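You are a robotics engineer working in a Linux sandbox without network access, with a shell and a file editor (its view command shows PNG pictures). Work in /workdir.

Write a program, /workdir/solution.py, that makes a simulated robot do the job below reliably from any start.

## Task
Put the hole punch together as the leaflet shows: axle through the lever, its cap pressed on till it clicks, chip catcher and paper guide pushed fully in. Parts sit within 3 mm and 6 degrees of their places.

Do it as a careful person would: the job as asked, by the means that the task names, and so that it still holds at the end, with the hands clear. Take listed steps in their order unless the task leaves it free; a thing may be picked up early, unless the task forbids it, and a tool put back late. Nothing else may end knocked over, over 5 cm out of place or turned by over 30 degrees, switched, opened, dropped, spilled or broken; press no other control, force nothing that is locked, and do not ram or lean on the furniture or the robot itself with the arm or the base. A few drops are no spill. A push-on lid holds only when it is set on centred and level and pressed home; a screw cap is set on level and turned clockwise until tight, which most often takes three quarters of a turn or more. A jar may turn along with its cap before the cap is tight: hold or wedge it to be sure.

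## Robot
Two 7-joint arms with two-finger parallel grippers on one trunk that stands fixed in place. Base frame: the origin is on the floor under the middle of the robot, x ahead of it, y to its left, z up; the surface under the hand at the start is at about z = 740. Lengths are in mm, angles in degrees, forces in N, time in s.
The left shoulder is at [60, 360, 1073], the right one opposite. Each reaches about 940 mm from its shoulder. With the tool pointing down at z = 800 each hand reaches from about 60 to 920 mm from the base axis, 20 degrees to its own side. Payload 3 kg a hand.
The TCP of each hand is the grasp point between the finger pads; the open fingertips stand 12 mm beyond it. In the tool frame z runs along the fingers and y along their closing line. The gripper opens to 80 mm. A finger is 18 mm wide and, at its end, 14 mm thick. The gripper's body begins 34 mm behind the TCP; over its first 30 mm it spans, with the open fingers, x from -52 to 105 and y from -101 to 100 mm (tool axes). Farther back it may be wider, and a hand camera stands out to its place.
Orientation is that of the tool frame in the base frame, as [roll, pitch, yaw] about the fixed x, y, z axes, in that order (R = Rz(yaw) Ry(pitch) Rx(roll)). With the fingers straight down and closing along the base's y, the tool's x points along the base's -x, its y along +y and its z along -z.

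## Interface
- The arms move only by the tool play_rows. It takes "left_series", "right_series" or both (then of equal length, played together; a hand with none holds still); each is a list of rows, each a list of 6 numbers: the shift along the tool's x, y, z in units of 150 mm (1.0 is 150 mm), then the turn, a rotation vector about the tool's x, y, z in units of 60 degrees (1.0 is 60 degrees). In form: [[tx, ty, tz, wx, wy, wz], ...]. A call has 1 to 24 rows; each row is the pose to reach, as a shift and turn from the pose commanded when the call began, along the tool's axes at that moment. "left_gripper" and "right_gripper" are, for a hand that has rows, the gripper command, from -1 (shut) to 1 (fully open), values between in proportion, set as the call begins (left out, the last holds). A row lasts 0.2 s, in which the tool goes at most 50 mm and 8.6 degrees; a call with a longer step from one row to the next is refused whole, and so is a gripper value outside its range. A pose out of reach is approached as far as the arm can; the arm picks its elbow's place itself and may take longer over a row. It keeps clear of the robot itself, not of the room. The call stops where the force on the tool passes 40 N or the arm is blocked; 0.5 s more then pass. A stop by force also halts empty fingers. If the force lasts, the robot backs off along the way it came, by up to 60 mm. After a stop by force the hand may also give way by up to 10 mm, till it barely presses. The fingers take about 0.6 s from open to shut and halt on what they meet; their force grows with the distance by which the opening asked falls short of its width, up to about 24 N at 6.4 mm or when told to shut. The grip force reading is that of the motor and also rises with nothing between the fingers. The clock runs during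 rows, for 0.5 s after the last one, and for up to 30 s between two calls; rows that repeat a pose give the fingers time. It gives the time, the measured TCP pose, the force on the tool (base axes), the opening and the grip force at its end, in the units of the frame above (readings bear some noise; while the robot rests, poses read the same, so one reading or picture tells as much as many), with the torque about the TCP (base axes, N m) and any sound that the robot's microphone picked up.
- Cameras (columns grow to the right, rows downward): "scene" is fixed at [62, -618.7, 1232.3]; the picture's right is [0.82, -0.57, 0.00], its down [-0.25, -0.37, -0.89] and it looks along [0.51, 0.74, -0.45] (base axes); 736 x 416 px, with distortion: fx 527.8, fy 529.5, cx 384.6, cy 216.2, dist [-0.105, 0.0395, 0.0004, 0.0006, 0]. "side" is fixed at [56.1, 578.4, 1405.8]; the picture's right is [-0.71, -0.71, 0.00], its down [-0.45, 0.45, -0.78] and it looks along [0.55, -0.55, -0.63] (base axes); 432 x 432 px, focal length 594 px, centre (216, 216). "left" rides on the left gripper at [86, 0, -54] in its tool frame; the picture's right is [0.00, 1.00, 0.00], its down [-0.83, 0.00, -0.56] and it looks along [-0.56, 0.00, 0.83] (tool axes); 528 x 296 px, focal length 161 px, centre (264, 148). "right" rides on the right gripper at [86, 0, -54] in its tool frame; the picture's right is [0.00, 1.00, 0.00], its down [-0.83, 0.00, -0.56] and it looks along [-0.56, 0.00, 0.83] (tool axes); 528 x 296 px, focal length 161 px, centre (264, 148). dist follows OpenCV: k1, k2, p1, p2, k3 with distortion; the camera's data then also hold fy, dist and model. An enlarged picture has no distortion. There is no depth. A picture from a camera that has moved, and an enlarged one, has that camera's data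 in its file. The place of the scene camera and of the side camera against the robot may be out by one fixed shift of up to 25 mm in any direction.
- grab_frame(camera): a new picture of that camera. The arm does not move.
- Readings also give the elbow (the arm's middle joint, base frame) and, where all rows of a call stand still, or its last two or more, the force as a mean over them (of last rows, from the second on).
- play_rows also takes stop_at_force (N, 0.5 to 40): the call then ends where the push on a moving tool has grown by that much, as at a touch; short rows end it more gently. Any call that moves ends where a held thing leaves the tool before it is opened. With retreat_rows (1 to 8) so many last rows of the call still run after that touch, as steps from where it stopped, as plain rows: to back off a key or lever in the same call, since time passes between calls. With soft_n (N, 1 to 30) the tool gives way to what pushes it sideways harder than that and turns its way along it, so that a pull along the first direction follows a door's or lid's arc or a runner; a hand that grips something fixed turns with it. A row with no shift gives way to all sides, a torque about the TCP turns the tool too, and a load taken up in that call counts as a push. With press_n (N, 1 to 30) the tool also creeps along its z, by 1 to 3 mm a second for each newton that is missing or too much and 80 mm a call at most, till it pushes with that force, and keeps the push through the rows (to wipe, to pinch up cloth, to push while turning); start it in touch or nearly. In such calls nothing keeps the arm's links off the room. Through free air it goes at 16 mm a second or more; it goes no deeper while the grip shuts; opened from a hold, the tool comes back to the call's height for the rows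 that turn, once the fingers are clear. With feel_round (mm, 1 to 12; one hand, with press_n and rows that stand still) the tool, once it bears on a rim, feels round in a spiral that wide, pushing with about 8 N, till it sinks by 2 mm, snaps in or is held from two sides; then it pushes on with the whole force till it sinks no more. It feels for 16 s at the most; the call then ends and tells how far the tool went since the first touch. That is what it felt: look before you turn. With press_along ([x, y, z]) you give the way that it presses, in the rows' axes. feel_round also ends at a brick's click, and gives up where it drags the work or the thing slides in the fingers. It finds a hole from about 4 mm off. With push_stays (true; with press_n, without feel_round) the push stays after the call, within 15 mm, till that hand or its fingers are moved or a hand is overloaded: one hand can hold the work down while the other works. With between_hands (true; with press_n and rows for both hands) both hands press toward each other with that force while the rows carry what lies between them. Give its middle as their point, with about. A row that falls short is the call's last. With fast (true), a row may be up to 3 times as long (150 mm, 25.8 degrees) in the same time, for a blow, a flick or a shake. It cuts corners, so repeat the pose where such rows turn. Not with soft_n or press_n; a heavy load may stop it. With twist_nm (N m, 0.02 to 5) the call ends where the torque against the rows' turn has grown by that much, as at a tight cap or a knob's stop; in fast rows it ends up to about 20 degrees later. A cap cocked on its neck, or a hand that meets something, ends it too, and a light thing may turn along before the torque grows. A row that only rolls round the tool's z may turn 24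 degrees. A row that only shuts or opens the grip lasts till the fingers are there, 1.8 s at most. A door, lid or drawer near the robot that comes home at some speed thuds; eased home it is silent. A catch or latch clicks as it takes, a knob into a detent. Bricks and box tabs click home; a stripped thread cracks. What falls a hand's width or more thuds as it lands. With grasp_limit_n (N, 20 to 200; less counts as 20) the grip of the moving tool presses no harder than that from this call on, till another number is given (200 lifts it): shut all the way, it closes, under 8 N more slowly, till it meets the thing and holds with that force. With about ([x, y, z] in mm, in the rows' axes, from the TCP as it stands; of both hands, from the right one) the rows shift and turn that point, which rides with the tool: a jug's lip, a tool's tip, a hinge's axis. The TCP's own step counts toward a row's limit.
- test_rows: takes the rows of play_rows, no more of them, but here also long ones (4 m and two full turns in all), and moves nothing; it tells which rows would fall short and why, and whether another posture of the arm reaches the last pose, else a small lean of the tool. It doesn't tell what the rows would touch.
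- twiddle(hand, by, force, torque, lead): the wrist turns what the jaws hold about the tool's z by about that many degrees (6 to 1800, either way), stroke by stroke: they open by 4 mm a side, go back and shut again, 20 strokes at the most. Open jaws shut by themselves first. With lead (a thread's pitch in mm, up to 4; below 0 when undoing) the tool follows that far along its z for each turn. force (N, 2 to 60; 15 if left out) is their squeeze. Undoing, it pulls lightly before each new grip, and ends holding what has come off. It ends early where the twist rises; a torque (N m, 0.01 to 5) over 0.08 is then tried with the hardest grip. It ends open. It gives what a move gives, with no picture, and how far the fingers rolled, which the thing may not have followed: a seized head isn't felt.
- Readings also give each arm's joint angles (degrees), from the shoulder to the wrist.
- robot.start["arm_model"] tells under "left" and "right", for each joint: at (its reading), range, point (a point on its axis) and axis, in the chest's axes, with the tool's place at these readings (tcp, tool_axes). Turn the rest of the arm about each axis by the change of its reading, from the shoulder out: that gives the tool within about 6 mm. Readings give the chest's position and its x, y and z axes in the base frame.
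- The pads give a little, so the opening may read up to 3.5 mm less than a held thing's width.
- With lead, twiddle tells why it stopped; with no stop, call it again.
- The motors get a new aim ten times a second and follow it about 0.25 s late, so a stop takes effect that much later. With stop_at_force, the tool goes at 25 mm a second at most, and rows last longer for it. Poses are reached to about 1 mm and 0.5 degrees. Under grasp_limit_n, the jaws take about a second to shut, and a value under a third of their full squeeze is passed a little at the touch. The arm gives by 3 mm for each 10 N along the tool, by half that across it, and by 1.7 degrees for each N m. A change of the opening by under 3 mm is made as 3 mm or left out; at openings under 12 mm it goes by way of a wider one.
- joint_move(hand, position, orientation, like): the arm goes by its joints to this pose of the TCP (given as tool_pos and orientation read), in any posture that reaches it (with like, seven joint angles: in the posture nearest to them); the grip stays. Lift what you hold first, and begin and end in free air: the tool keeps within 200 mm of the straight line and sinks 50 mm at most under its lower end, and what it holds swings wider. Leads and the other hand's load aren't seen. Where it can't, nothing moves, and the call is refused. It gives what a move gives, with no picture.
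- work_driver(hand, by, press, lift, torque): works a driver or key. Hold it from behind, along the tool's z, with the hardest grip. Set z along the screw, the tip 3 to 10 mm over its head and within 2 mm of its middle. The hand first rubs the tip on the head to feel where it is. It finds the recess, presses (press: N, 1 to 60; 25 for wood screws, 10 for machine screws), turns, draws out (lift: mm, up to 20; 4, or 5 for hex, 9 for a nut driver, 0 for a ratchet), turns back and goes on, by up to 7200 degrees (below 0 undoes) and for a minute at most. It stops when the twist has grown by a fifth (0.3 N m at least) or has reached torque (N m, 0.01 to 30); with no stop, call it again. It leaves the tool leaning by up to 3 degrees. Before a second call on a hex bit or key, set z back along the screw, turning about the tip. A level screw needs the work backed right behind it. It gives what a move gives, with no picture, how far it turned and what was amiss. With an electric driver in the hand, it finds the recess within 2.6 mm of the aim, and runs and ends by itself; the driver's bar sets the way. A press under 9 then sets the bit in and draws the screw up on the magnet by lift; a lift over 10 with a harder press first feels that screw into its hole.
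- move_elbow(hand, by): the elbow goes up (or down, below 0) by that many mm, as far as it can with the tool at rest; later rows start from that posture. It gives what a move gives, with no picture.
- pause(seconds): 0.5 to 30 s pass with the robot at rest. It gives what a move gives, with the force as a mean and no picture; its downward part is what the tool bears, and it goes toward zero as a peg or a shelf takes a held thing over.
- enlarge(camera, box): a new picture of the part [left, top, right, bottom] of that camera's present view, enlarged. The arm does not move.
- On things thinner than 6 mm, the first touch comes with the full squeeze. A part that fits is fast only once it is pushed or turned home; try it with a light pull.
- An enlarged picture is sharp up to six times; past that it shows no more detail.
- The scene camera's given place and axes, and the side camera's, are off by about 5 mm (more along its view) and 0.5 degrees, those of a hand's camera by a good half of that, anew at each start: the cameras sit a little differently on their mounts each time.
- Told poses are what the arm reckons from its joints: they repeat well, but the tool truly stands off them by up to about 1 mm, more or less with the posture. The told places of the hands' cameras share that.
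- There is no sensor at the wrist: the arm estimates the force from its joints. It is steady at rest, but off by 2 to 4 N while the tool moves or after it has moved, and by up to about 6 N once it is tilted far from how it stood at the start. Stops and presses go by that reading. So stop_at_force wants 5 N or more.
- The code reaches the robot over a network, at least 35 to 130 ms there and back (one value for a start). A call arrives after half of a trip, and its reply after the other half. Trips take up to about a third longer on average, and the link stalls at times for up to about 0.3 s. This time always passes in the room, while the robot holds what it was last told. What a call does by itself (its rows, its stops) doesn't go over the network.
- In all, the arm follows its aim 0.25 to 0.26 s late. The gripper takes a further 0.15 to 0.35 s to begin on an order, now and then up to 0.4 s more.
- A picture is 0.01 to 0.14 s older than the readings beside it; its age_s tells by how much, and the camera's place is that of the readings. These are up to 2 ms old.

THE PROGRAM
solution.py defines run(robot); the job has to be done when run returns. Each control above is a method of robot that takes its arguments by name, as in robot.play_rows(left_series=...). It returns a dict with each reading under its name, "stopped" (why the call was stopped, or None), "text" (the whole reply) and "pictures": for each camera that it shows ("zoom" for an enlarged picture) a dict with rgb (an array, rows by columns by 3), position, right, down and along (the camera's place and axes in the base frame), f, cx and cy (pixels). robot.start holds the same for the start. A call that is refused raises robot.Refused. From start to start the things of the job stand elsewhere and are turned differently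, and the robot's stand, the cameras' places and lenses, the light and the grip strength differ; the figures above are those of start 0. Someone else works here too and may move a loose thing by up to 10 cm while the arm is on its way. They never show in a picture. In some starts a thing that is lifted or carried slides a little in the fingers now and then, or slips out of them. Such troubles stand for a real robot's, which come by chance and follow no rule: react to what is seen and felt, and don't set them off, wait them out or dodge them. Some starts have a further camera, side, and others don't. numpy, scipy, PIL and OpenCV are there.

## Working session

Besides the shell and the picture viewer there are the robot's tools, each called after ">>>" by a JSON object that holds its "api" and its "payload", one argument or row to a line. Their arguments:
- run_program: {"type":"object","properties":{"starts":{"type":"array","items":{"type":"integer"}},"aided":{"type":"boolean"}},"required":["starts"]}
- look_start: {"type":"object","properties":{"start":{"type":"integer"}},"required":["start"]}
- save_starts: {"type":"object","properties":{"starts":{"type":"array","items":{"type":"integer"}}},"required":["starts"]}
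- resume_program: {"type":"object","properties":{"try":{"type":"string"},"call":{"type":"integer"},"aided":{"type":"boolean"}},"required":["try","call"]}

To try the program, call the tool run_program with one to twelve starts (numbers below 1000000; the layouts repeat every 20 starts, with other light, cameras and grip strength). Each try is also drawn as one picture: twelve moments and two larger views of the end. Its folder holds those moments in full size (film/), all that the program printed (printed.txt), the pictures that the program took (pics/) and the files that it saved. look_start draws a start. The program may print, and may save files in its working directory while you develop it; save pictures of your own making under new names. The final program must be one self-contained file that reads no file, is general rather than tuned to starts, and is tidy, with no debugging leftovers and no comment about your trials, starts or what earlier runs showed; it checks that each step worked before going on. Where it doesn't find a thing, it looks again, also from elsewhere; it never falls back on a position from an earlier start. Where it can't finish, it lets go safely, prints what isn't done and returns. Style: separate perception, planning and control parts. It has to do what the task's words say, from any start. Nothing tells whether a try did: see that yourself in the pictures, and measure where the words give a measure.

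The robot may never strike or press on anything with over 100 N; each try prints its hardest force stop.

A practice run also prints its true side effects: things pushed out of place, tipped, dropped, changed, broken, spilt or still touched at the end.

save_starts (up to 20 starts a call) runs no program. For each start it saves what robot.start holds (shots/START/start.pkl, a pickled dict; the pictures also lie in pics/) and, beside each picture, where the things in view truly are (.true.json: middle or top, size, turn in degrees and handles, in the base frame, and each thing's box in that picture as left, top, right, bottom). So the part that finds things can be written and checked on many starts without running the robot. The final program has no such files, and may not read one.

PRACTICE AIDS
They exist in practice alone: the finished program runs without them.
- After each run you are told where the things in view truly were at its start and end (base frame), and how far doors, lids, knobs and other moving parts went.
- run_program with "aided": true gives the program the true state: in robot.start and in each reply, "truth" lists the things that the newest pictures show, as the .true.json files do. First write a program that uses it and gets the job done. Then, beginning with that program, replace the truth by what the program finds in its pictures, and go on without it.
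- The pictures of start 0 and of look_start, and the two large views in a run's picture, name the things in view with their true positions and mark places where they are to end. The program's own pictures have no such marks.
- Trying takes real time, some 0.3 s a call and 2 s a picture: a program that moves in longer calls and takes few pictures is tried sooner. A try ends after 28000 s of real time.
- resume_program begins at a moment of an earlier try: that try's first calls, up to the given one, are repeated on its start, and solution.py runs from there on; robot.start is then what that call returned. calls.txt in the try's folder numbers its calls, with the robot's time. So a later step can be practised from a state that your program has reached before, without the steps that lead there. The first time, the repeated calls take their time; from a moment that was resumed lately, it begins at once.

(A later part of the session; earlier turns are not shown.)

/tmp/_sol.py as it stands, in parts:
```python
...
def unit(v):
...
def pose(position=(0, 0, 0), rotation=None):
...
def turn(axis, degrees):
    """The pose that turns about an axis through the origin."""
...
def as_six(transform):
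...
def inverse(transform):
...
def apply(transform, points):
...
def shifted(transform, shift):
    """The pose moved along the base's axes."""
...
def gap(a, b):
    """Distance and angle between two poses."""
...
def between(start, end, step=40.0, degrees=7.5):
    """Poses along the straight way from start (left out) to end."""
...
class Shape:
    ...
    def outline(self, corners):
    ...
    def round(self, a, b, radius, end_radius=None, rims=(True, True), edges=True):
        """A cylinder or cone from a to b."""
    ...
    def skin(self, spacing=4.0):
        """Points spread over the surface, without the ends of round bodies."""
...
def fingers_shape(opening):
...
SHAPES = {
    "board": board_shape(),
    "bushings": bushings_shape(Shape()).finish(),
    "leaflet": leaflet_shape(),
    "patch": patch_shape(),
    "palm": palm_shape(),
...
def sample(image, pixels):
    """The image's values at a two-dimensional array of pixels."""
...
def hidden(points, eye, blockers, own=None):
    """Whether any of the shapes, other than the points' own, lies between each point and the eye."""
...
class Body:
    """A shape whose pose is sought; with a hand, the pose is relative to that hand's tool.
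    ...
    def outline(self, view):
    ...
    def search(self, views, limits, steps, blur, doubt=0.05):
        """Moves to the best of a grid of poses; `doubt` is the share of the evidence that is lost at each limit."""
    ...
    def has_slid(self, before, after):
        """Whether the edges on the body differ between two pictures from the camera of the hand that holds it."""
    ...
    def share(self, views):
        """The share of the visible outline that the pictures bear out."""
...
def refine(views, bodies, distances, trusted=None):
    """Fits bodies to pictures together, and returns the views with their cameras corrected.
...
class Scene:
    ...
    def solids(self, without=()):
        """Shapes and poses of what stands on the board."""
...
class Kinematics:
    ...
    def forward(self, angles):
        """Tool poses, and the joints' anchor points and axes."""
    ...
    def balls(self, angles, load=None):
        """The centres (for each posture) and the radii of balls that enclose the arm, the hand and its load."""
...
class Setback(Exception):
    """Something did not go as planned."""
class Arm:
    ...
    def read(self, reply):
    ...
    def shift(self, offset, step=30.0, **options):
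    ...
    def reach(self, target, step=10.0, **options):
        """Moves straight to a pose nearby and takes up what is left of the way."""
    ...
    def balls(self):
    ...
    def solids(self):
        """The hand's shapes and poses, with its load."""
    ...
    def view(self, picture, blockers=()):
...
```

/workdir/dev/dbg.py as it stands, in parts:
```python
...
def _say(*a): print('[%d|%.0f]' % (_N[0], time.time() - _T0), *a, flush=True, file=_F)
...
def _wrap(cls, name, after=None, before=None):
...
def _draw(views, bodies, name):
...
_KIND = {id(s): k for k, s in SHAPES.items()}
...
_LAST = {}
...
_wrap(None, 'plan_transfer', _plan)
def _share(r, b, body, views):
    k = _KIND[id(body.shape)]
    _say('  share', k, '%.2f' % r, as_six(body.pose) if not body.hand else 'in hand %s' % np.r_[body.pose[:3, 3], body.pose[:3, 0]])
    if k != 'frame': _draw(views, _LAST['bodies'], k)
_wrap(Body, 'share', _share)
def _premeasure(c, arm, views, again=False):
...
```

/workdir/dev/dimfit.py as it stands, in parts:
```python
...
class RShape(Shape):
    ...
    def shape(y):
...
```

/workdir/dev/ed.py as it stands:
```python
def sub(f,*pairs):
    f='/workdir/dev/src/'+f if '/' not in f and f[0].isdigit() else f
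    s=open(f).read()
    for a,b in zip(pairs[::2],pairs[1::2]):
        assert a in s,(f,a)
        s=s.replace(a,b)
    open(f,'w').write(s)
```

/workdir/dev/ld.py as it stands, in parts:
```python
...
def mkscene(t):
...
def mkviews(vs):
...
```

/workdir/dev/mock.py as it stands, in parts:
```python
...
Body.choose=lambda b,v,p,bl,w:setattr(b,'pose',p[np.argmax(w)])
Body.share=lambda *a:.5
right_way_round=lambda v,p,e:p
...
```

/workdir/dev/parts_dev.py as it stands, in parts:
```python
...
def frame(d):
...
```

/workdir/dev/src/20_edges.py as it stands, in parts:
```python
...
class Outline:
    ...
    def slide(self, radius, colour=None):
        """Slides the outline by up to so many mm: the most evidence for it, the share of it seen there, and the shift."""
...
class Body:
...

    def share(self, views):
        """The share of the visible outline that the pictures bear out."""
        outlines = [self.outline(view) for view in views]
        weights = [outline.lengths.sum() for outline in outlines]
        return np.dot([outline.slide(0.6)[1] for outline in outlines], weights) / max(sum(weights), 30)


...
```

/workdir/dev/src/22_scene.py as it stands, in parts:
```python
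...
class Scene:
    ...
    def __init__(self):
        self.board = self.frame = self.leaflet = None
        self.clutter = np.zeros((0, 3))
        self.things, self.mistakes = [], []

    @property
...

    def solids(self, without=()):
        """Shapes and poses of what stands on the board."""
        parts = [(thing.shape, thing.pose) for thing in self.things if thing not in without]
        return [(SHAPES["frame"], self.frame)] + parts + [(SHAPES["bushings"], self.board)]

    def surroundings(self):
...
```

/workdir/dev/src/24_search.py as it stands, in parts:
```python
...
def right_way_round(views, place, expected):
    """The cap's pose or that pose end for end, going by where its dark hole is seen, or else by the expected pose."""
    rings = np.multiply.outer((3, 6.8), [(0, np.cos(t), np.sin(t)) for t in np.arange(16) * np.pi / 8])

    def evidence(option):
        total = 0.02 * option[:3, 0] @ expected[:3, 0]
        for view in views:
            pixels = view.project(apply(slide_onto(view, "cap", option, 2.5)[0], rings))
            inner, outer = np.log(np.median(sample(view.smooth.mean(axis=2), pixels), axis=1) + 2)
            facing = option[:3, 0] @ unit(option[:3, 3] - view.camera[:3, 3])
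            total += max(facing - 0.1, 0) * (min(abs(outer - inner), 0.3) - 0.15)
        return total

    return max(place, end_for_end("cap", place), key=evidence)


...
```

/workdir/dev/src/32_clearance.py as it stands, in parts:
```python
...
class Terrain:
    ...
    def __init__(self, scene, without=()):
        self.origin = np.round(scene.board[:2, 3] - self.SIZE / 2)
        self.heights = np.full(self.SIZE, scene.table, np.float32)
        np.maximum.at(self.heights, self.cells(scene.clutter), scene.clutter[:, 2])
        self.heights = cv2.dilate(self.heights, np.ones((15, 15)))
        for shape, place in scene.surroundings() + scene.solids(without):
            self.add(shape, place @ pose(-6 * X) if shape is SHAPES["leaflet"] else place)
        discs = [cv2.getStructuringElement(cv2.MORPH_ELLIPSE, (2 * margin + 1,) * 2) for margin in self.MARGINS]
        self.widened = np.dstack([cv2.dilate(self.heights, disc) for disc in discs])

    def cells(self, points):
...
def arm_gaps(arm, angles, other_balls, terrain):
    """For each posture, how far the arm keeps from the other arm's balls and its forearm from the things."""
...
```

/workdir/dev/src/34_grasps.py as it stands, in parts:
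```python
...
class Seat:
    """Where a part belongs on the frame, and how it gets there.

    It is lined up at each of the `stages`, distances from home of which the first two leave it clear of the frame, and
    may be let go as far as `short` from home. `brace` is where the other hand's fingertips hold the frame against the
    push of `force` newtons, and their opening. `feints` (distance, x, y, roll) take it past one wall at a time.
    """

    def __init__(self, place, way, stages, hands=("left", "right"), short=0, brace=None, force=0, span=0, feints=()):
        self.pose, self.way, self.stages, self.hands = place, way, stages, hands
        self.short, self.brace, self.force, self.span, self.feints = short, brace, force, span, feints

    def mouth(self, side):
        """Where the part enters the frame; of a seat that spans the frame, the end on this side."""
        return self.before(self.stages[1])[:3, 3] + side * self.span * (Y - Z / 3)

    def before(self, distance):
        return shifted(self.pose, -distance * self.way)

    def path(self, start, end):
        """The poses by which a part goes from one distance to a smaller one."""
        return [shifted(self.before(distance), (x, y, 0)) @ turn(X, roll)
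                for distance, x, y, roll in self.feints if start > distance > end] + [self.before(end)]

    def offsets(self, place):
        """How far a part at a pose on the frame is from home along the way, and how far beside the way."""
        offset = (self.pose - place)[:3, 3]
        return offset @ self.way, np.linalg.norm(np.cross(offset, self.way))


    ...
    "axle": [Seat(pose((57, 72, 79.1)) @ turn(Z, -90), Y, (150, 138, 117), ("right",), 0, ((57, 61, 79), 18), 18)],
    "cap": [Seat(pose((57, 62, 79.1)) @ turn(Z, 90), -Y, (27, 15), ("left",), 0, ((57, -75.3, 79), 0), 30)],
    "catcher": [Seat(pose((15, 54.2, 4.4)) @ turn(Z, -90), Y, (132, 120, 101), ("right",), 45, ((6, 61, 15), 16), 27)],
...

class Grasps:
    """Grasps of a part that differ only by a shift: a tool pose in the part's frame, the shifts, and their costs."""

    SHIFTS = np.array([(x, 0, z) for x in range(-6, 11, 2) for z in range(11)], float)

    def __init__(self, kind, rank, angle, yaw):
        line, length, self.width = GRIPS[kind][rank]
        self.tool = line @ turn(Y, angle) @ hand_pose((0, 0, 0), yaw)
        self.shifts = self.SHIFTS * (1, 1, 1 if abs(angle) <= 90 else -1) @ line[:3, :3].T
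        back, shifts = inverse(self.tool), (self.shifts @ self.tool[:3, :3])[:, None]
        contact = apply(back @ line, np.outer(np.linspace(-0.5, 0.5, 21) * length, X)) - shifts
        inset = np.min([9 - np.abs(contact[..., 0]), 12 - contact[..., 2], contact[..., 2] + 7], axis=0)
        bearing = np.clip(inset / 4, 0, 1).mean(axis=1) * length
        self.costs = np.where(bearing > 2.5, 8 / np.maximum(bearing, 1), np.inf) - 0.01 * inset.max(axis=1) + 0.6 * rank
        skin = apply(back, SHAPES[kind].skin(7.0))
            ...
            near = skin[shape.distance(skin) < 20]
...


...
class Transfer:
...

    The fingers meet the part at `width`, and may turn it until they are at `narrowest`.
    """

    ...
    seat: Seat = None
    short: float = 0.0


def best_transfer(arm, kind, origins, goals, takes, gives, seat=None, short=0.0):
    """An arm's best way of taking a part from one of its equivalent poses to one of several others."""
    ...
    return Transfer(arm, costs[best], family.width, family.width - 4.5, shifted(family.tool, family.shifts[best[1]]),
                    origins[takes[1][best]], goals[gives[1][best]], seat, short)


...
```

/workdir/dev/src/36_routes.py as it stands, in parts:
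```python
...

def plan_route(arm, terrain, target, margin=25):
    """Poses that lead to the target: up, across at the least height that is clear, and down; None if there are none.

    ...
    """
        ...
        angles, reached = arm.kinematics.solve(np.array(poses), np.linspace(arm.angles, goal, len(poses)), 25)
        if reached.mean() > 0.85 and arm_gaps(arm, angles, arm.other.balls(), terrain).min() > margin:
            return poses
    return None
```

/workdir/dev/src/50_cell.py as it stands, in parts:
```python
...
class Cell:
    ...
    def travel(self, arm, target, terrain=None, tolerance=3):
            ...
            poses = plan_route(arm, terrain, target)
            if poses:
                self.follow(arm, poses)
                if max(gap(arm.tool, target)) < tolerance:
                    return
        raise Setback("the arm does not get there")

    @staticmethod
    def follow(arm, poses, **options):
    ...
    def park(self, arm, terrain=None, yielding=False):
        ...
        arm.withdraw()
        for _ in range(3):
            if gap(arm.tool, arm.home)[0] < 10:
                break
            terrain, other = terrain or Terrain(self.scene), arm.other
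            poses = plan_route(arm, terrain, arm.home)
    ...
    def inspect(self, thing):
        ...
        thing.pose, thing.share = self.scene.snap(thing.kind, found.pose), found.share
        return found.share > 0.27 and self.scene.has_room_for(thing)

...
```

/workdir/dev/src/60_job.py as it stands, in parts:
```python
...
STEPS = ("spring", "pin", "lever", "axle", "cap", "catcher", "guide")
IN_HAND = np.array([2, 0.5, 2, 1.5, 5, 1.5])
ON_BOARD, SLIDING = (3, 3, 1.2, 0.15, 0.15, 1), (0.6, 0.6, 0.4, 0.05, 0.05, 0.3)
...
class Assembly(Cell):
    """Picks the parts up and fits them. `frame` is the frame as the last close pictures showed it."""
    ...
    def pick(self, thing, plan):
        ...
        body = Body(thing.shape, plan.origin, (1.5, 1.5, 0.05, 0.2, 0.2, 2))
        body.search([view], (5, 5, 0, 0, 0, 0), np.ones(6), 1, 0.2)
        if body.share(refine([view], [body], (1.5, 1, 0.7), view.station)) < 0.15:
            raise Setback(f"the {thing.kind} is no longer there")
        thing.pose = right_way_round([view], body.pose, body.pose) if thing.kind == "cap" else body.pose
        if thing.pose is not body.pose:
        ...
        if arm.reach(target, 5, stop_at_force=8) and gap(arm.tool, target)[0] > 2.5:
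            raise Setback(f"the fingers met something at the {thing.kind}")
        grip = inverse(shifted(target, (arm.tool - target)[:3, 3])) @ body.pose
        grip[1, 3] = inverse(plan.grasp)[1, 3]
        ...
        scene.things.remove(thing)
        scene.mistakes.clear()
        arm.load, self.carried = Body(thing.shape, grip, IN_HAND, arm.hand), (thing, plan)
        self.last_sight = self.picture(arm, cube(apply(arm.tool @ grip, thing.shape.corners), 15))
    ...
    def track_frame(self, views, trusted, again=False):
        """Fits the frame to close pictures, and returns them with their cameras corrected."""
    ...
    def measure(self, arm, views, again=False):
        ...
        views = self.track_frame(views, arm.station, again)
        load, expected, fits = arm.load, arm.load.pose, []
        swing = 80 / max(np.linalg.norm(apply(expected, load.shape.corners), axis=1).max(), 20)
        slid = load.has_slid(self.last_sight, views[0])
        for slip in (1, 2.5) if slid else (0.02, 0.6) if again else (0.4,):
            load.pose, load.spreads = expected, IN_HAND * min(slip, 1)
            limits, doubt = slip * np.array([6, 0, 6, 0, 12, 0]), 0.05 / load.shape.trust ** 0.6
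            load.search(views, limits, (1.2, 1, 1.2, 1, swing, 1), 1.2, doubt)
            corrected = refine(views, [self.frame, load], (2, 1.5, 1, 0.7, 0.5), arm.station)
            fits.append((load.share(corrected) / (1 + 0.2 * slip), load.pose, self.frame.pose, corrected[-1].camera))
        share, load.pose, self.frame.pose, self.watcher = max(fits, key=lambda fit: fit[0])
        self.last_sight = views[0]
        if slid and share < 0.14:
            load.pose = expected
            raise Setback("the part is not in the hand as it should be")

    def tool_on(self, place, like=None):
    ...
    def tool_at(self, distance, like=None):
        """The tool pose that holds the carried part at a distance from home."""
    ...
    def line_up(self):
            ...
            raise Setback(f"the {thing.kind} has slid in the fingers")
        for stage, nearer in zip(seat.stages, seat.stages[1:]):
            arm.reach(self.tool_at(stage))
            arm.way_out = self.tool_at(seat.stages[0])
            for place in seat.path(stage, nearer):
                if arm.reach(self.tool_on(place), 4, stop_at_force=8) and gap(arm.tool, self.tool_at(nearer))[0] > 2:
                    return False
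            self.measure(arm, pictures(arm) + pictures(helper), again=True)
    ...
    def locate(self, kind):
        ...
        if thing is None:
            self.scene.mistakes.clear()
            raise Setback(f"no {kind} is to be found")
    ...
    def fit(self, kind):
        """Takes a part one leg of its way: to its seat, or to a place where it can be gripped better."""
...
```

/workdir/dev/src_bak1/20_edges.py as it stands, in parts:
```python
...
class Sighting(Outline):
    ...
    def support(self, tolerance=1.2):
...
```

```bash
cd /workdir/dev; export OMP_NUM_THREADS=1 OPENBLAS_NUM_THREADS=1; python3 - <<'EOF'
from ed import sub
sub('24_search.py','''    rings = np.multiply.outer((3, 6.8), [''','''    rings = np.multiply.outer((2.5, 6.8), [''',
'''            inner, outer = np.log(np.median(sample(view.smooth.mean(axis=2), pixels), axis=1) + 2)
            facing = option[:3, 0] @ unit(option[:3, 3] - view.camera[:3, 3])
            total += max(facing - 0.1, 0) * (min(abs(outer - inner), 0.3) - 0.15)
''','''            inner, outer = np.log(sample(view.smooth.mean(axis=2), pixels) + 2)
            eye = view.camera[:3, 3]
            facing = option[:3, 0] @ unit(option[:3, 3] - eye)
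            if facing > 0.25 and not hidden(option[None, :3, 3], eye, view.blockers, SHAPES["cap"])[0]:
                total += facing * np.clip(np.percentile(outer, 25) - np.median(inner) - 0.45, -0.45, 0.6)
''')
sub('50_cell.py','return found.share > 0.27 and','return found.share > (0.16 if thing.kind == "cap" else 0.25) and')
sub('60_job.py','''        body.search([view], (5, 5, 0, 0, 0, 0), np.ones(6), 1, 0.2)
        if body.share(refine([view], [body], (1.5, 1, 0.7), view.station)) < 0.15:
            raise Setback(f"the {thing.kind} is no longer there")
''','''        if body.outline(view).lengths.sum() > 30:
            body.search([view], (5, 5, 0, 0, 0, 0), np.ones(6), 1, 0.2)
            if body.share(refine([view], [body], (1.5, 1, 0.7), view.station)) < 0.12:
                raise Setback(f"the {thing.kind} is no longer there")
''')
EOF
cat > t36.py <<'EOF'
# candidates of every measure: python3 t36.py RUNGLOB
import sys,lib
from ld import *
def cands(f):
    d=pickle.load(open(f,'rb'))
    if 'watcher' not in d: return
    vs=mkviews(d['views']);sc=mkscene(d['scene']);again=d['again'];tr=d['trusted'];kind=d['part']
    c=Assembly.__new__(Assembly);c.scene=sc;c.frame=Body(SHAPES['frame'],d['frame'],None)
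    for v in vs:
        v.blockers=[(s,p) for s,p in v.blockers if not any(s is q and np.allclose(p,r) for q,r in sc.solids())]+sc.solids()
        if again and v.station!=tr: v.camera=d['watcher']
    load=Body(SHAPES[kind],d['load'],IN_HAND,d['hand']);expected=d['load']
    vs=c.track_frame(vs,tr,again);F=c.frame.pose
    slid=load.has_slid(mkviews([d['last']])[0],vs[0]);swing=80/max(np.linalg.norm(apply(expected,load.shape.corners),axis=1).max(),20)
    out=[]
    for slip in (0.02,0.4,1,2.5):
        k=np.array([1,1,1,1,0.15 if kind=='cap' else 1,1]);c.frame.pose=F
        load.pose,load.spreads=expected,IN_HAND*min(slip,1)*k
        load.search(vs,slip*np.array([6,0,6,0,12,0])*k,(1.2,1,1.2,1,swing,1),1.2,0.05/load.shape.trust**0.6)
        V=refine(vs,[c.frame,load],(2,1.5,1,.7,.5),tr);sh=load.share(V);L=sum(load.outline(v).lengths.sum() for v in V)
        out.append('%.2f %3.0f %s'%(sh,sh*L,as_six(load.pose@inverse(expected))[[0,2,4]].round(0).astype(int)))
    print('  ' if again else '>>',f.split('start')[1][:-12],kind[:3],'S' if slid else '-','L%3.0f'%L,' | '.join(out),flush=True)
for run in sys.argv[1:]:
    for f in sorted(glob.glob('/workdir/runs/%s/v*_measure.pkl'%run)): cands(f)
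EOF
python3 t36.py 022_start100 022_start110 > /tmp/a.txt & python3 t36.py 022_start102 022_start117 > /tmp/b.txt; wait; cat /tmp/a.txt /tmp/b.txt | sed 's/\[ */[/g; s/  */ /g'
```

```text
>> 100/v062 spr - L368 0.28 108 [0 0 0] | 0.31 116 [0 -1 0] | 0.31 115 [0 -1 0] | 0.31 115 [0 -1 0]
 100/v066 spr - L265 0.27 79 [0 0 0] | 0.26 73 [0 0 0] | 0.26 73 [0 0 0] | 0.28 75 [0 -1 3]
 100/v074 spr - L193 0.24 70 [0 0 0] | 0.23 66 [0 0 0] | 0.20 63 [0 0 -4] | 0.22 42 [5 -3 0]
>> 100/v104 spr S L439 0.27 118 [0 0 0] | 0.30 127 [1 0 0] | 0.30 130 [1 0 -1] | 0.30 130 [1 0 -3]
 100/v112 spr - L268 0.18 60 [0 0 0] | 0.18 60 [0 0 0] | 0.18 63 [0 1 -4] | 0.27 72 [-6 5 -30]
 100/v120 spr - L335 0.20 66 [0 0 0] | 0.20 69 [0 0 0] | 0.19 64 [0 0 -3] | 0.19 64 [0 0 -3]
>> 100/v154 pin - L341 0.41 137 [0 0 0] | 0.42 139 [0 0 0] | 0.41 141 [1 0 0] | 0.41 141 [1 0 0]
 100/v160 pin - L272 0.36 82 [0 0 0] | 0.39 88 [0 0 -1] | 0.35 96 [-1 0 2] | 0.35 96 [-1 0 2]
 100/v168 pin - L164 0.36 55 [0 0 0] | 0.36 54 [0 1 -1] | 0.37 61 [0 0 0] | 0.37 61 [0 0 0]
 100/v173 pin - L176 0.06 4 [0 0 0] | 0.06 4 [-1 2 -2] | 0.13 12 [-1 2 -12] | 0.04 8 [-4 -8 11]
>> 100/v226 pin - L318 0.35 113 [0 0 0] | 0.38 119 [0 -1 0] | 0.38 121 [0 -1 0] | 0.38 121 [0 -1 0]
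 100/v234 pin - L226 0.35 79 [0 0 0] | 0.38 88 [0 0 0] | 0.38 87 [0 0 -1] | 0.38 87 [0 0 -1]
 100/v242 pin - L159 0.38 60 [0 0 0] | 0.38 59 [0 0 0] | 0.41 65 [1 0 0] | 0.41 65 [1 0 0]
 100/v249 pin - L162 0.25 22 [0 0 0] | 0.37 42 [0 1 2] | 0.36 40 [0 1 3] | 0.21 34 [-5 -7 -1]
>> 100/v284 lev - L2193 0.46 1017 [0 0 0] | 0.47 1026 [0 0 -1] | 0.47 1026 [0 0 -1] | 0.47 1026 [0 0 -1]
 100/v291 lev - L1462 0.47 693 [0 0 0] | 0.48 696 [0 0 0] | 0.48 696 [0 0 0] | 0.48 696 [0 0 0]
 100/v312 lev - L1298 0.48 619 [0 0 0] | 0.48 626 [0 0 0] | 0.48 626 [0 0 0] | 0.48 626 [0 0 0]
 100/v333 lev - L1078 0.44 471 [0 0 0] | 0.43 467 [0 0 0] | 0.43 464 [0 0 0] | 0.43 464 [0 0 0]
>> 100/v371 axl - L1153 0.23 273 [0 0 0] | 0.26 304 [1 -2 0] | 0.34 389 [3 -2 0] | 0.34 389 [3 -2 0]
 100/v378 axl - L631 0.43 257 [0 0 0] | 0.38 240 [-3 1 0] | 0.37 236 [-3 2 -1] | 0.37 236 [-3 2 -1]
 100/v387 axl - L514 0.12 59 [0 0 0] | 0.12 59 [0 0 0] | 0.23 114 [-2 1 -1] | 0.23 119 [-5 4 -4]
>> 100/v432 cap S L489 0.25 120 [0 0 0] | 0.25 120 [0 0 0] | 0.25 123 [0 -1 0] | 0.25 123 [0 -1 0]
 100/v441 cap - L222 0.03 5 [0 0 0] | 0.09 14 [0 2 0] | 0.12 31 [-5 -6 0] | 0.10 21 [-14 -1 0]
>> 110/v062 spr S L338 0.27 91 [0 0 0] | 0.35 119 [1 0 0] | 0.36 122 [1 0 0] | 0.36 122 [1 0 0]
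 110/v070 spr - L269 0.39 102 [0 0 0] | 0.37 96 [0 0 0] | 0.38 101 [0 -1 1] | 0.38 101 [0 -1 1]
 110/v078 spr - L247 0.30 76 [0 0 0] | 0.32 81 [0 -1 0] | 0.31 77 [0 -1 0] | 0.31 77 [0 -1 0]
>> 110/v107 spr - L328 0.27 91 [0 0 0] | 0.32 108 [1 0 0] | 0.31 104 [1 0 0] | 0.35 116 [1 -1 0]
 110/v113 spr - L253 0.29 77 [0 0 0] | 0.31 78 [0 -1 0] | 0.31 79 [0 -2 -1] | 0.31 79 [0 -2 -1]
 110/v121 spr - L262 0.35 92 [0 0 0] | 0.35 93 [0 0 0] | 0.35 92 [0 0 0] | 0.35 92 [0 0 0]
>> 110/v156 pin S L211 0.02 3 [0 0 0] | 0.30 62 [3 3 3] | 0.38 78 [1 5 12] | 0.39 82 [1 5 13]
 110/v164 pin S L156 0.35 47 [0 0 0] | 0.37 46 [0 0 4] | 0.46 66 [-1 0 8] | 0.52 82 [-2 2 15]
 110/v171 pin S L160 0.34 35 [0 0 0] | 0.34 37 [0 -1 1] | 0.35 52 [-2 2 12] | 0.43 69 [-3 4 20]
>> 110/v182 pin S L245 0.03 7 [0 0 0] | 0.14 35 [1 3 -5] | 0.15 37 [1 3 -5] | 0.15 37 [1 3 -5]
>> 102/v066 spr - L303 0.21 68 [0 0 0] | 0.29 92 [1 -1 0] | 0.35 105 [2 -1 0] | 0.35 105 [2 -1 0]
 102/v072 spr - L186 0.26 60 [0 0 0] | 0.29 59 [1 0 0] | 0.28 53 [2 -1 -1] | 0.28 53 [2 -1 -1]
 102/v078 spr - L246 0.24 50 [0 0 0] | 0.25 56 [-1 0 0] | 0.25 55 [-1 0 -1] | 0.27 65 [-12 7 -11]
>> 102/v112 spr - L476 0.26 121 [0 0 0] | 0.31 147 [1 0 0] | 0.31 147 [1 -1 -1] | 0.31 147 [1 -1 -1]
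 102/v120 spr - L386 0.24 93 [0 0 0] | 0.23 90 [0 0 0] | 0.25 99 [0 0 -3] | 0.25 99 [0 0 -3]
 102/v128 spr - L379 0.25 96 [0 0 0] | 0.25 97 [0 0 0] | 0.25 95 [0 0 -3] | 0.22 83 [0 1 12]
>> 102/v166 pin - L305 0.33 98 [0 0 0] | 0.41 118 [-1 0 3] | 0.40 123 [-1 0 3] | 0.40 123 [-1 0 3]
 102/v174 pin - L240 0.37 90 [0 0 0] | 0.39 92 [0 0 0] | 0.38 92 [0 0 0] | 0.38 92 [0 0 0]
 102/v178 pin - L167 0.37 59 [0 0 0] | 0.35 56 [0 0 1] | 0.36 59 [1 0 -2] | 0.36 59 [1 0 -2]
 102/v184 pin - L148 0.08 6 [0 0 0] | 0.28 18 [1 1 0] | 0.13 19 [-6 -6 -2] | 0.13 19 [-6 -6 -2]
>> 102/v220 pin - L313 0.45 149 [0 0 0] | 0.46 147 [1 -1 1] | 0.46 145 [1 -1 0] | 0.46 145 [1 -1 0]
 102/v228 pin - L226 0.42 94 [0 0 0] | 0.42 95 [0 0 0] | 0.42 95 [0 0 0] | 0.42 95 [0 0 0]
 102/v236 pin - L147 0.38 58 [0 0 0] | 0.38 56 [0 0 0] | 0.38 57 [0 0 0] | 0.38 57 [0 0 0]
 102/v242 pin - L104 0.16 13 [0 0 0] | 0.19 15 [0 0 3] | 0.28 29 [0 0 5] | 0.28 29 [0 0 5]
>> 102/v276 lev - L2134 0.44 964 [0 0 0] | 0.45 965 [-1 0 0] | 0.45 966 [-1 0 0] | 0.45 966 [-1 0 0]
 102/v285 lev - L1398 0.46 634 [0 0 0] | 0.46 643 [0 0 0] | 0.46 647 [0 0 0] | 0.46 647 [0 0 0]
 102/v305 lev - L1255 0.46 573 [0 0 0] | 0.46 576 [0 0 0] | 0.46 577 [0 0 0] | 0.46 577 [0 0 0]
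 102/v325 lev - L1073 0.46 492 [0 0 0] | 0.47 510 [0 0 -1] | 0.48 511 [0 0 -1] | 0.48 511 [0 0 -1]
>> 102/v360 axl - L1346 0.38 517 [0 0 0] | 0.39 521 [1 -1 0] | 0.39 523 [1 -1 0] | 0.39 523 [1 -1 0]
 102/v369 axl - L807 0.40 311 [0 0 0] | 0.42 327 [1 -1 -3] | 0.42 340 [3 -3 -5] | 0.42 340 [3 -3 -5]
 102/v378 axl - L648 0.20 124 [0 0 0] | 0.25 161 [0 -1 -3] | 0.21 135 [0 0 -3] | 0.21 135 [0 0 -3]
>> 102/v424 cap S L473 0.19 86 [0 0 0] | 0.24 117 [1 -2 0] | 0.24 116 [2 -2 0] | 0.26 122 [1 -1 -4]
 102/v431 cap S L209 0.10 18 [0 0 0] | 0.11 19 [0 0 0] | 0.18 38 [6 -6 0] | 0.18 38 [6 -6 0]
>> 102/v440 cap - L338 0.13 46 [0 0 0] | 0.13 45 [1 -1 0] | 0.13 43 [1 -1 0] | 0.13 43 [1 -1 0]
 102/v449 cap - L 79 0.12 10 [0 0 0] | 0.12 10 [0 0 0] | 0.13 11 [2 -2 0] | 0.13 10 [-1 2 4]
>> 117/v062 spr - L405 0.22 92 [0 0 0] | 0.31 126 [-1 -1 0] | 0.33 133 [-1 -1 0] | 0.33 133 [-1 -1 0]
 117/v070 spr - L379 0.23 78 [0 0 0] | 0.23 80 [0 0 0] | 0.23 76 [0 0 0] | 0.16 60 [-4 -8 -4]
 117/v078 spr - L332 0.19 66 [0 0 0] | 0.19 66 [0 0 0] | 0.21 70 [1 -1 0] | 0.21 70 [1 -1 0]
>> 117/v109 spr - L373 0.26 97 [0 0 0] | 0.28 104 [0 1 0] | 0.28 106 [1 1 -4] | 0.28 106 [1 1 -4]
 117/v117 spr - L345 0.22 68 [0 0 0] | 0.22 64 [0 0 0] | 0.22 53 [5 2 4] | 0.17 59 [-5 -7 -4]
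 117/v125 spr - L293 0.25 76 [0 0 0] | 0.28 85 [0 1 0] | 0.28 82 [0 1 0] | 0.28 82 [0 1 0]
>> 117/v163 pin - L249 0.32 81 [0 0 0] | 0.41 101 [0 0 4] | 0.41 101 [0 0 4] | 0.41 101 [0 0 4]
 117/v171 pin - L201 0.37 75 [0 0 0] | 0.38 76 [0 0 0] | 0.39 78 [0 0 0] | 0.39 78 [0 0 0]
 117/v179 pin - L202 0.35 44 [0 0 0] | 0.34 43 [1 0 -1] | 0.33 43 [0 0 0] | 0.27 55 [-4 4 -12]
>> 117/v192 pin - L263 0.39 103 [0 0 0] | 0.39 103 [0 0 1] | 0.40 106 [0 0 1] | 0.40 106 [0 0 1]
 117/v200 pin - L204 0.37 76 [0 0 0] | 0.37 75 [0 0 0] | 0.37 76 [0 0 0] | 0.37 76 [0 0 0]
 117/v207 pin - L235 0.35 51 [0 0 0] | 0.34 49 [0 0 0] | 0.35 51 [0 0 0] | 0.25 59 [-4 4 -13]
 117/v213 pin - L 74 0.25 22 [0 0 0] | 0.36 27 [1 1 1] | 0.35 26 [1 1 2] | 0.36 26 [1 1 2]
>> 117/v244 pin S L228 0.25 60 [0 0 0] | 0.45 100 [1 -2 1] | 0.49 111 [1 -2 1] | 0.49 111 [1 -2 1]
 117/v252 pin - L150 0.53 81 [0 0 0] | 0.55 82 [0 0 -1] | 0.54 81 [0 0 -1] | 0.54 81 [0 0 -1]
 117/v260 pin - L110 0.58 63 [0 0 0] | 0.58 63 [0 0 -1] | 0.58 64 [0 0 -2] | 0.58 64 [0 0 -2]
>> 117/v271 pin - L222 0.49 111 [0 0 0] | 0.49 107 [0 0 0] | 0.50 110 [0 0 0] | 0.50 110 [0 0 0]
 117/v279 pin - L144 0.54 74 [0 0 0] | 0.53 76 [0 0 0] | 0.53 77 [0 0 -1] | 0.53 77 [0 0 -1]
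 117/v287 pin - L108 0.59 60 [0 0 0] | 0.60 66 [0 0 -2] | 0.61 66 [0 0 -2] | 0.61 66 [0 0 -2]
 117/v295 pin - L 82 0.57 42 [0 0 0] | 0.60 48 [0 0 -1] | 0.59 49 [0 0 -2] | 0.59 49 [0 0 -2]
```

```bash
cd /workdir/dev; cat src/30_kinematics.py; grep -h "stretched" ../runs/02*/trace.txt | sed 's/.*out of reach//' | cut -c1-100 | sort | uniq -c | sort -rn | head -5; grep -h -A1 "stretched" ../runs/02*/trace.txt | grep angles | cut -c1-120 | head
```

```text
# ======================================================================================================================
# Planning: kinematics
# ======================================================================================================================

class Kinematics:
    """One arm's joints, worked for many postures at once."""

    EASY = np.array([0, 10, 0, 110, 0, 60, -45.0])
    PULL = np.array([0.4, 0, 1, 0, 0.6, 0.1, 0.05])
    ARM_BALLS = ((1, 2, 0.5, 75), (1, 2, 1, 75), (3, 4, 0, 75), (3, 4, 0.25, 70), (3, 4, 0.5, 65), (3, 4, 0.75, 65), (3, 4, 1, 70))
    HAND_BALLS = np.array([(0, 0, -215, 65), (0, 0, -140, 52), (-15, 0, -72, 48), (4, 62, -72, 55), (4, -62, -72, 55),
                           (92, 0, -68, 28), (0, 20, -12, 26), (0, -20, -12, 26)], float)

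    def __init__(self, start, hand):
        model = start["arm_model"][hand]
        chest = pose(start["chest position"], np.array(start["chest axes"], float).T)
        self.zero = np.array(model["at"], float)
        self.low, self.high = np.array(model["range"], float).T
        self.anchors = apply(chest, model["point"])
        self.axes = unit(np.array(model["axis"], float) @ chest[:3, :3].T)
        self.tool = chest @ pose(model["tcp"], Rotation.from_matrix(np.array(model["tool_axes"], float).T).as_matrix())

    def forward(self, angles):
        """Tool poses, and the joints' anchor points and axes."""
        turns = np.radians(angles - self.zero)
        rotation, shift = np.tile(np.eye(3), (len(angles), 1, 1)), np.zeros((len(angles), 3))
        anchors, axes = [], []
        for anchor, axis, angle in zip(self.anchors, self.axes, turns.T):
            anchors.append(rotation @ anchor + shift)
            axes.append(rotation @ axis)
            cross = np.cross(np.eye(3), axis)
            rotation = rotation @ (np.eye(3) + np.sin(angle)[:, None, None] * cross
                                   + (1 - np.cos(angle))[:, None, None] * (cross @ cross))
            shift = anchors[-1] - rotation @ anchor
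        tools = np.tile(np.eye(4), (len(angles), 1, 1))
        tools[:, :3, :3], tools[:, :3, 3] = rotation, shift
        return tools @ self.tool, np.stack(anchors, axis=1), np.stack(axes, axis=1)

    def balls(self, angles, load=None):
        """The centres (for each posture) and the radii of balls that enclose the arm, the hand and its load."""
        tools, anchors, _ = self.forward(np.atleast_2d(angles))
        links = [anchors[:, a] + share * (anchors[:, b] - anchors[:, a]) for a, b, share, _ in self.ARM_BALLS]
        hand = self.HAND_BALLS
        if load:
            hand = np.vstack([hand, np.insert(apply(load.pose, load.shape.skin(25.0)), 3, 0, axis=1)])
        centres = hand[:, :3] @ tools[:, :3, :3].transpose(0, 2, 1) + tools[:, None, :3, 3]
        radii = np.r_[[ball[3] for ball in self.ARM_BALLS], hand[:, 3]]
        return np.concatenate([np.stack(links, axis=1), centres], axis=1), radii

    def solve(self, targets, angles, rounds=26):
        """Postures for the target poses, found from the given ones, and whether each reaches its target."""
        angles = np.array(np.broadcast_to(angles, (len(targets), 7)), float)
        low, high = self.low + 4, self.high - 4
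        for step in range(rounds + 1):
            tools, anchors, axes = self.forward(angles)
            twist = Rotation.from_matrix(targets[:, :3, :3] @ tools[:, :3, :3].transpose(0, 2, 1)).as_rotvec()
            error = np.hstack([(targets[:, :3, 3] - tools[:, :3, 3]) / 300, twist])
            if step == rounds:
                return angles, np.linalg.norm(error, axis=1) < 0.004
            jacobian = np.concatenate([np.cross(axes, tools[:, None, :3, 3] - anchors) / 300, axes], axis=2)
            crowding = np.maximum(low + 25 - angles, 0) - np.maximum(angles - high + 25, 0)
            wish = np.radians(0.12 * self.PULL * (self.EASY - angles) + 0.3 * crowding) * (step < rounds - 4)
            freedom = np.clip(np.minimum(angles - low, high - angles) / 8, 0.05, 1)[..., None]
            left = error - np.einsum("nj,njk->nk", wish, jacobian)
            gram = jacobian.transpose(0, 2, 1) @ (jacobian * freedom) + 1e-3 * np.eye(6)
            change = wish + ((jacobian * freedom) @ np.linalg.solve(gram, left[..., None]))[..., 0]
            change *= np.minimum(1, 0.4 / np.maximum(np.abs(change).max(axis=1, keepdims=True), 1e-9))
            angles = np.clip(angles + np.degrees(change), low, high)

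    def strain(self, angles):
        """How awkward postures are: near joint limits, with a straight elbow or wrist, or with the elbow swung aside."""
        room = np.minimum(angles - self.low, self.high - angles)
        return (np.sum(np.maximum(1 - room / 25, 0) ** 2, axis=1) * 2 + np.maximum(1 - (angles[:, 3] - 27) / 25, 0) ** 2
                + 1.5 * np.maximum(1 - angles[:, 5] / 28, 0) ** 2 + (angles[:, 2] / 70) ** 2 + (angles[:, 4] / 130) ** 2)

    def postures(self, targets):
        """The easiest posture for each target, and its strain (infinite where it is out of reach)."""
        seeds = [self.EASY + (0, 0, 0, 0, bend, 0, roll) for bend, roll in ((0, -70), (0, 70), (90, -80), (-90, 80))]
        angles, reached = self.solve(np.tile(targets, (len(seeds), 1, 1)), np.repeat(seeds, len(targets), axis=0))
        strain = np.where(reached, self.strain(angles), np.inf).reshape(len(seeds), -1)
        best = strain.argmin(axis=0), np.arange(len(targets))
        return angles.reshape(len(seeds), -1, 7)[best], strain[best]
      4 , approached as far as the arm can: row 1 (row 1: the arm is stretched; short by 11.0 mm and 0.0 deg
      3 , approached as far as the arm can: row 1 (row 1: the arm is stretched; short by 17.0 mm and 0.0 deg
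      2 , approached as far as the arm can: row 2 (row 2: the arm is stretched; short by 2.0 mm and 4.0 degr
      2 , approached as far as the arm can: row 1 (row 1: the arm is stretched; short by 16.0 mm and 0.0 deg
      1 , approached as far as the arm can: row 4 (row 4: the arm is stretched; short by 3.0 mm and 3.0 degr
[103|277]    angles [25.3 79.2 -3.5 25.8  9.7 88.3 22.6] [  2.1  42.8  15.2  73.5  19.5  64.5 -95.5] gap 60
[104|280]    angles [25.3 79.7 -3.5 24.7  9.9 89.2 22.5] [  2.   42.8  15.2  73.6  19.5  64.5 -95.5] gap 59
[105|284]    angles [24.9 82.1 -3.5 20.3 10.4 91.5 23.1] [  2.   42.8  15.2  73.6  19.5  64.5 -95.5] gap 61
[106|287]    angles [25.2 79.2 -3.7 25.5 10.5 89.7 22.7] [  2.   42.8  15.2  73.6  19.5  64.5 -95.5] gap 61
[107|292]    angles [24.6 77.4 -1.3 28.7  7.9 88.7 22.6] [  2.   42.8  15.2  73.6  19.5  64.5 -95.5] gap 62
[108|296]    angles [24.5 77.4 -1.  28.5  7.7 88.9 23.1] [  2.   42.8  15.2  73.6  19.5  64.5 -95.5] gap 61
[60|188]    angles [  19.4   54.8    3.5   29.6    1.8  107.6 -151.5] [ 36.5  45.2   1.1  90.1 -13.2  36.3  47.3] gap 54
[183|483]    angles [  8.7  64.5  27.1  23.2 -11.3  96.9 -99.9] [ 26.1  52.1  14.7  72.9 -56.3  57.4 -78. ] gap 21
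[184|485]    angles [  8.3  63.1  27.3  24.5 -11.2  97.  -99.7] [ 26.1  52.1  14.6  72.9 -56.3  57.4 -78. ] gap 24
[185|486]    angles [  8.7  63.6  27.3  22.6 -11.3  98.2 -99.7] [ 26.1  52.1  14.7  72.9 -56.3  57.4 -78. ] gap 26
```

```bash
cd /workdir/dev; export OMP_NUM_THREADS=1 OPENBLAS_NUM_THREADS=1; python3 - <<'EOF'
from ed import sub
sub('20_edges.py','''    def share(self, views):
        """The share of the visible outline that the pictures bear out."""
        outlines = [self.outline(view) for view in views]
        weights = [outline.lengths.sum() for outline in outlines]
        return np.dot([outline.slide(0.6)[1] for outline in outlines], weights) / max(sum(weights), 30)
''','''    def support(self, views):
        """The length of the outline that the pictures bear out, and the length that is in view."""
        outlines = [self.outline(view) for view in views]
        lengths = [outline.lengths.sum() for outline in outlines]
        return np.dot([outline.slide(0.6)[1] for outline in outlines], lengths), max(sum(lengths), 30)

    def share(self, views):
        """The share of the visible outline that the pictures bear out."""
        return operator.truediv(*self.support(views))
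''')
sub('22_scene.py','''        self.clutter = np.zeros((0, 3))
        self.things, self.mistakes = [], []
''','''        self.clutter = self.bumps = np.zeros((0, 3))
        self.things, self.mistakes = [], []
''','''    def solids(self, without=()):''','''    def forgive(self):
        """Forgets the finds that were dismissed and the places at which the fingers met something."""
        self.mistakes, self.bumps = [], self.bumps[:0]

    def solids(self, without=()):''')
sub('32_clearance.py','''        for shape, place in scene.surroundings()''','''        np.maximum.at(self.heights, self.cells(scene.bumps), scene.bumps[:, 2])
        for shape, place in scene.surroundings()''')
sub('34_grasps.py',
'''class Grasps:
''','''def pad_insets(points):
    """How far points, given in the tool's frame, lie inside the rim of the finger pads."""
    return np.min([9 - np.abs(points[..., 0]), 12 - points[..., 2], points[..., 2] + 7], axis=0)


class Grasps:
''',
'''        contact = apply(back @ line, np.outer(np.linspace(-0.5, 0.5, 21) * length, X)) - shifts
        inset = np.min([9 - np.abs(contact[..., 0]), 12 - contact[..., 2], contact[..., 2] + 7], axis=0)
''','''        self.contact = apply(line, np.outer(np.linspace(-0.5, 0.5, 21) * length, X))
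        inset = pad_insets(apply(back, self.contact) - shifts)
''',
'''    The fingers meet the part at `width`, and may turn it until they are at `narrowest`.
''','''    The fingers meet the part at `width`, along the points of `contact`, and may turn it until they are at `narrowest`.
''',
'''    short: float = 0.0

''','''    short: float = 0.0
    contact: np.ndarray = None

''',
'''goals[gives[1][best]], seat, short)''','''goals[gives[1][best]], seat, short, family.contact)''',
'''    It is lined up at each of the `stages`, distances from home of which the first two leave it clear of the frame, and''',
'''    It is lined up at each of the `stages`, distances from home of which at most two leave it clear of the frame, and''',
'''self.before(self.stages[1])[:3, 3]''','''self.before(self.stages[:2][-1])[:3, 3]''',
'''Seat(pose((57, 62, 79.1)) @ turn(Z, 90), -Y, (27, 15),''','''Seat(pose((57, 62, 78.6)) @ turn(Z, 90), -Y, (28,),''')
sub('36_routes.py','''        if reached.mean() > 0.85 and arm_gaps(arm, angles, arm.other.balls(), terrain).min() > margin:
''','''        stretched = angles[:, 3].min() < min(arm.angles[3], goal[3], 38) - 3
        if reached.mean() > 0.85 and not stretched and arm_gaps(arm, angles, arm.other.balls(), terrain).min() > margin:
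''',
'''def plan_route(arm''','''def joint_route(arm, angles, target):
    """Poses that lead to the target by way of an even turn of all joints to these angles."""
    stops = [arm.tool, *arm.kinematics.forward(np.linspace(arm.angles, angles, 9)[1:-1])[0], target]
    return [step for start, end in zip(stops, stops[1:]) for step in between(start, end)]


def plan_route(arm''')
sub('50_cell.py','''        for _ in range(3):
            if gap(arm.tool, arm.home)[0] < 10:
                break
''','''        for attempt in range(4):
            if gap(arm.tool, arm.home)[0] < 10:
                break
''','''            if poses:
                self.follow(arm, poses)
            else:
                above = shifted(arm.tool, max(950 - arm.tool[2, 3], 0) * Z)
                poses = plan_route(arm, terrain, arm.home, 5) or between(arm.tool, above, 30) + between(above, arm.home)
                self.follow(arm, poses, stop_at_force=12)
''','''            if poses and attempt < 2:
                self.follow(arm, poses)
            else:
                poses = attempt < 2 and plan_route(arm, terrain, arm.home, 5)
                if not poses:
                    arm.shift(max(950 - arm.tool[2, 3], 0) * Z, stop_at_force=12)
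                self.follow(arm, poses or joint_route(arm, arm.parked, arm.home), stop_at_force=12)
''')
sub('60_job.py',
'''            raise Setback(f"the fingers met something at the {thing.kind}")
''','''            tips = fingers_shape(round(arm.opening)).skin(1.5)
            scene.bumps = np.vstack([scene.bumps, apply(arm.tool, tips[tips[:, 2] > 11])])
            raise Setback(f"the fingers met something at the {thing.kind}")
''',
'''        scene.mistakes.clear()
        arm.load''','''        scene.forgive()
        arm.load''',
'''self.scene.mistakes.clear()''','''self.scene.forgive()''',
'''        load, expected, fits = arm.load, arm.load.pose, []
        swing = 80 / max(np.linalg.norm(apply(expected, load.shape.corners), axis=1).max(), 20)
        slid = load.has_slid(self.last_sight, views[0])
        for slip in (1, 2.5) if slid else (0.02, 0.6) if again else (0.4,):
            load.pose, load.spreads = expected, IN_HAND * min(slip, 1)
            limits, doubt = slip * np.array([6, 0, 6, 0, 12, 0]), 0.05 / load.shape.trust ** 0.6
            load.search(views, limits, (1.2, 1, 1.2, 1, swing, 1), 1.2, doubt)
            corrected = refine(views, [self.frame, load], (2, 1.5, 1, 0.7, 0.5), arm.station)
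            fits.append((load.share(corrected) / (1 + 0.2 * slip), load.pose, self.frame.pose, corrected[-1].camera))
        share, load.pose, self.frame.pose, self.watcher = max(fits, key=lambda fit: fit[0])
        self.last_sight = views[0]
        if slid and share < 0.14:
            load.pose = expected
            raise Setback("the part is not in the hand as it should be")
''','''        (thing, plan), load, expected, fits = self.carried, arm.load, arm.load.pose, []
        freedom = np.array([1, 1, 1, 1, 0.15 if thing.kind == "cap" else 1, 1])
        swing = 80 / max(np.linalg.norm(apply(expected, load.shape.corners), axis=1).max(), 20)
        slid = load.has_slid(self.last_sight, views[0])
        for slip in (0.02 if again else 0.4, 1, 2.5)[:2 + slid]:
            load.pose, load.spreads = expected, IN_HAND * freedom * min(slip, 1)
            load.search(views, SLIP * freedom * slip, (1.2, 1, 1.2, 1, swing, 1), 1.2, 0.05 / load.shape.trust ** 0.6)
            corrected = refine(views, [self.frame, load], (2, 1.5, 1, 0.7, 0.5), arm.station)
            borne_out, length = load.support(corrected)
            merit = borne_out / (1 + 0.1 * slip) - (slip >= 1) * (20 if again or not slid else 3)
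            fits.append((merit, borne_out / length, load.pose, self.frame.pose, corrected[-1].camera))
        _, share, load.pose, self.frame.pose, self.watcher = max(fits, key=lambda fit: fit[0])
        self.last_sight = views[0]
        if slid and share < 0.13 and not again:
            load.pose = expected
            raise Setback(f"the {thing.kind} is not in the hand as it should be")
        if slid and pad_insets(apply(load.pose, plan.contact)).max() < 1.5:
            raise Setback(f"the {thing.kind} is about to slip out of the fingers")
''',
'''IN_HAND = np.array([2, 0.5, 2, 1.5, 5, 1.5])''','''IN_HAND, SLIP = np.array([2, 0.5, 2, 1.5, 5, 1.5]), np.array([6, 0, 6, 0, 12, 0])''',
'''        for stage, nearer in zip(seat.stages, seat.stages[1:]):
            arm.reach(self.tool_at(stage))
            arm.way_out = self.tool_at(seat.stages[0])
''','''        arm.way_out = self.tool_at(seat.stages[0])
        for stage, nearer in zip(seat.stages, seat.stages[1:]):
            arm.reach(self.tool_at(stage))
''')
s=open('dbg.py').read()
s=s.replace("""def _share(r, b, body, views):
    k = _KIND[id(body.shape)]
    _say('  share', k, '%.2f' % r,""","""def _share(r, b, body, views):
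    k = _KIND[id(body.shape)]
    _say('  share', k, '%.2f %.0f' % (r[0] / r[1], r[0]),""").replace("_wrap(Body, 'share', _share)","_wrap(Body, 'support', _share)")
s=s.replace("    if k != 'frame': _draw(views, _LAST['bodies'], k)\n","    if k != 'frame': _draw(views, _LAST['bodies'], k + ('%d' % round(10 * body.spreads[0]) if body.hand else ''))\n")
open('dbg.py','w').write(s)
s=open('mock.py').read()
s=s.replace("Body.share=lambda *a:.5","Body.support=lambda *a:(50,100)")
open('mock.py','w').write(s)
EOF
sed -n '/def clear_hands/,/def missing/p' src/60_job.py
```

```text
    def clear_hands(self):
        """Puts down what is carried and takes both hands away."""
        if self.carried:
            thing, plan = self.carried
            if plan.arm.opening < plan.narrowest:
                self.carried = plan.arm.load = None
                self.last_seen = plan.arm.tool[:3, 3]
            plan.arm.withdraw()
            self.park(plan.arm.other)
            if self.carried:
                self.put_down(plan_rest(self.scene, plan.arm, thing.kind))
        for arm in sorted(self.arms, key=lambda arm: -arm.tool[2, 3]):
            self.park(arm)

    def missing(self):
```

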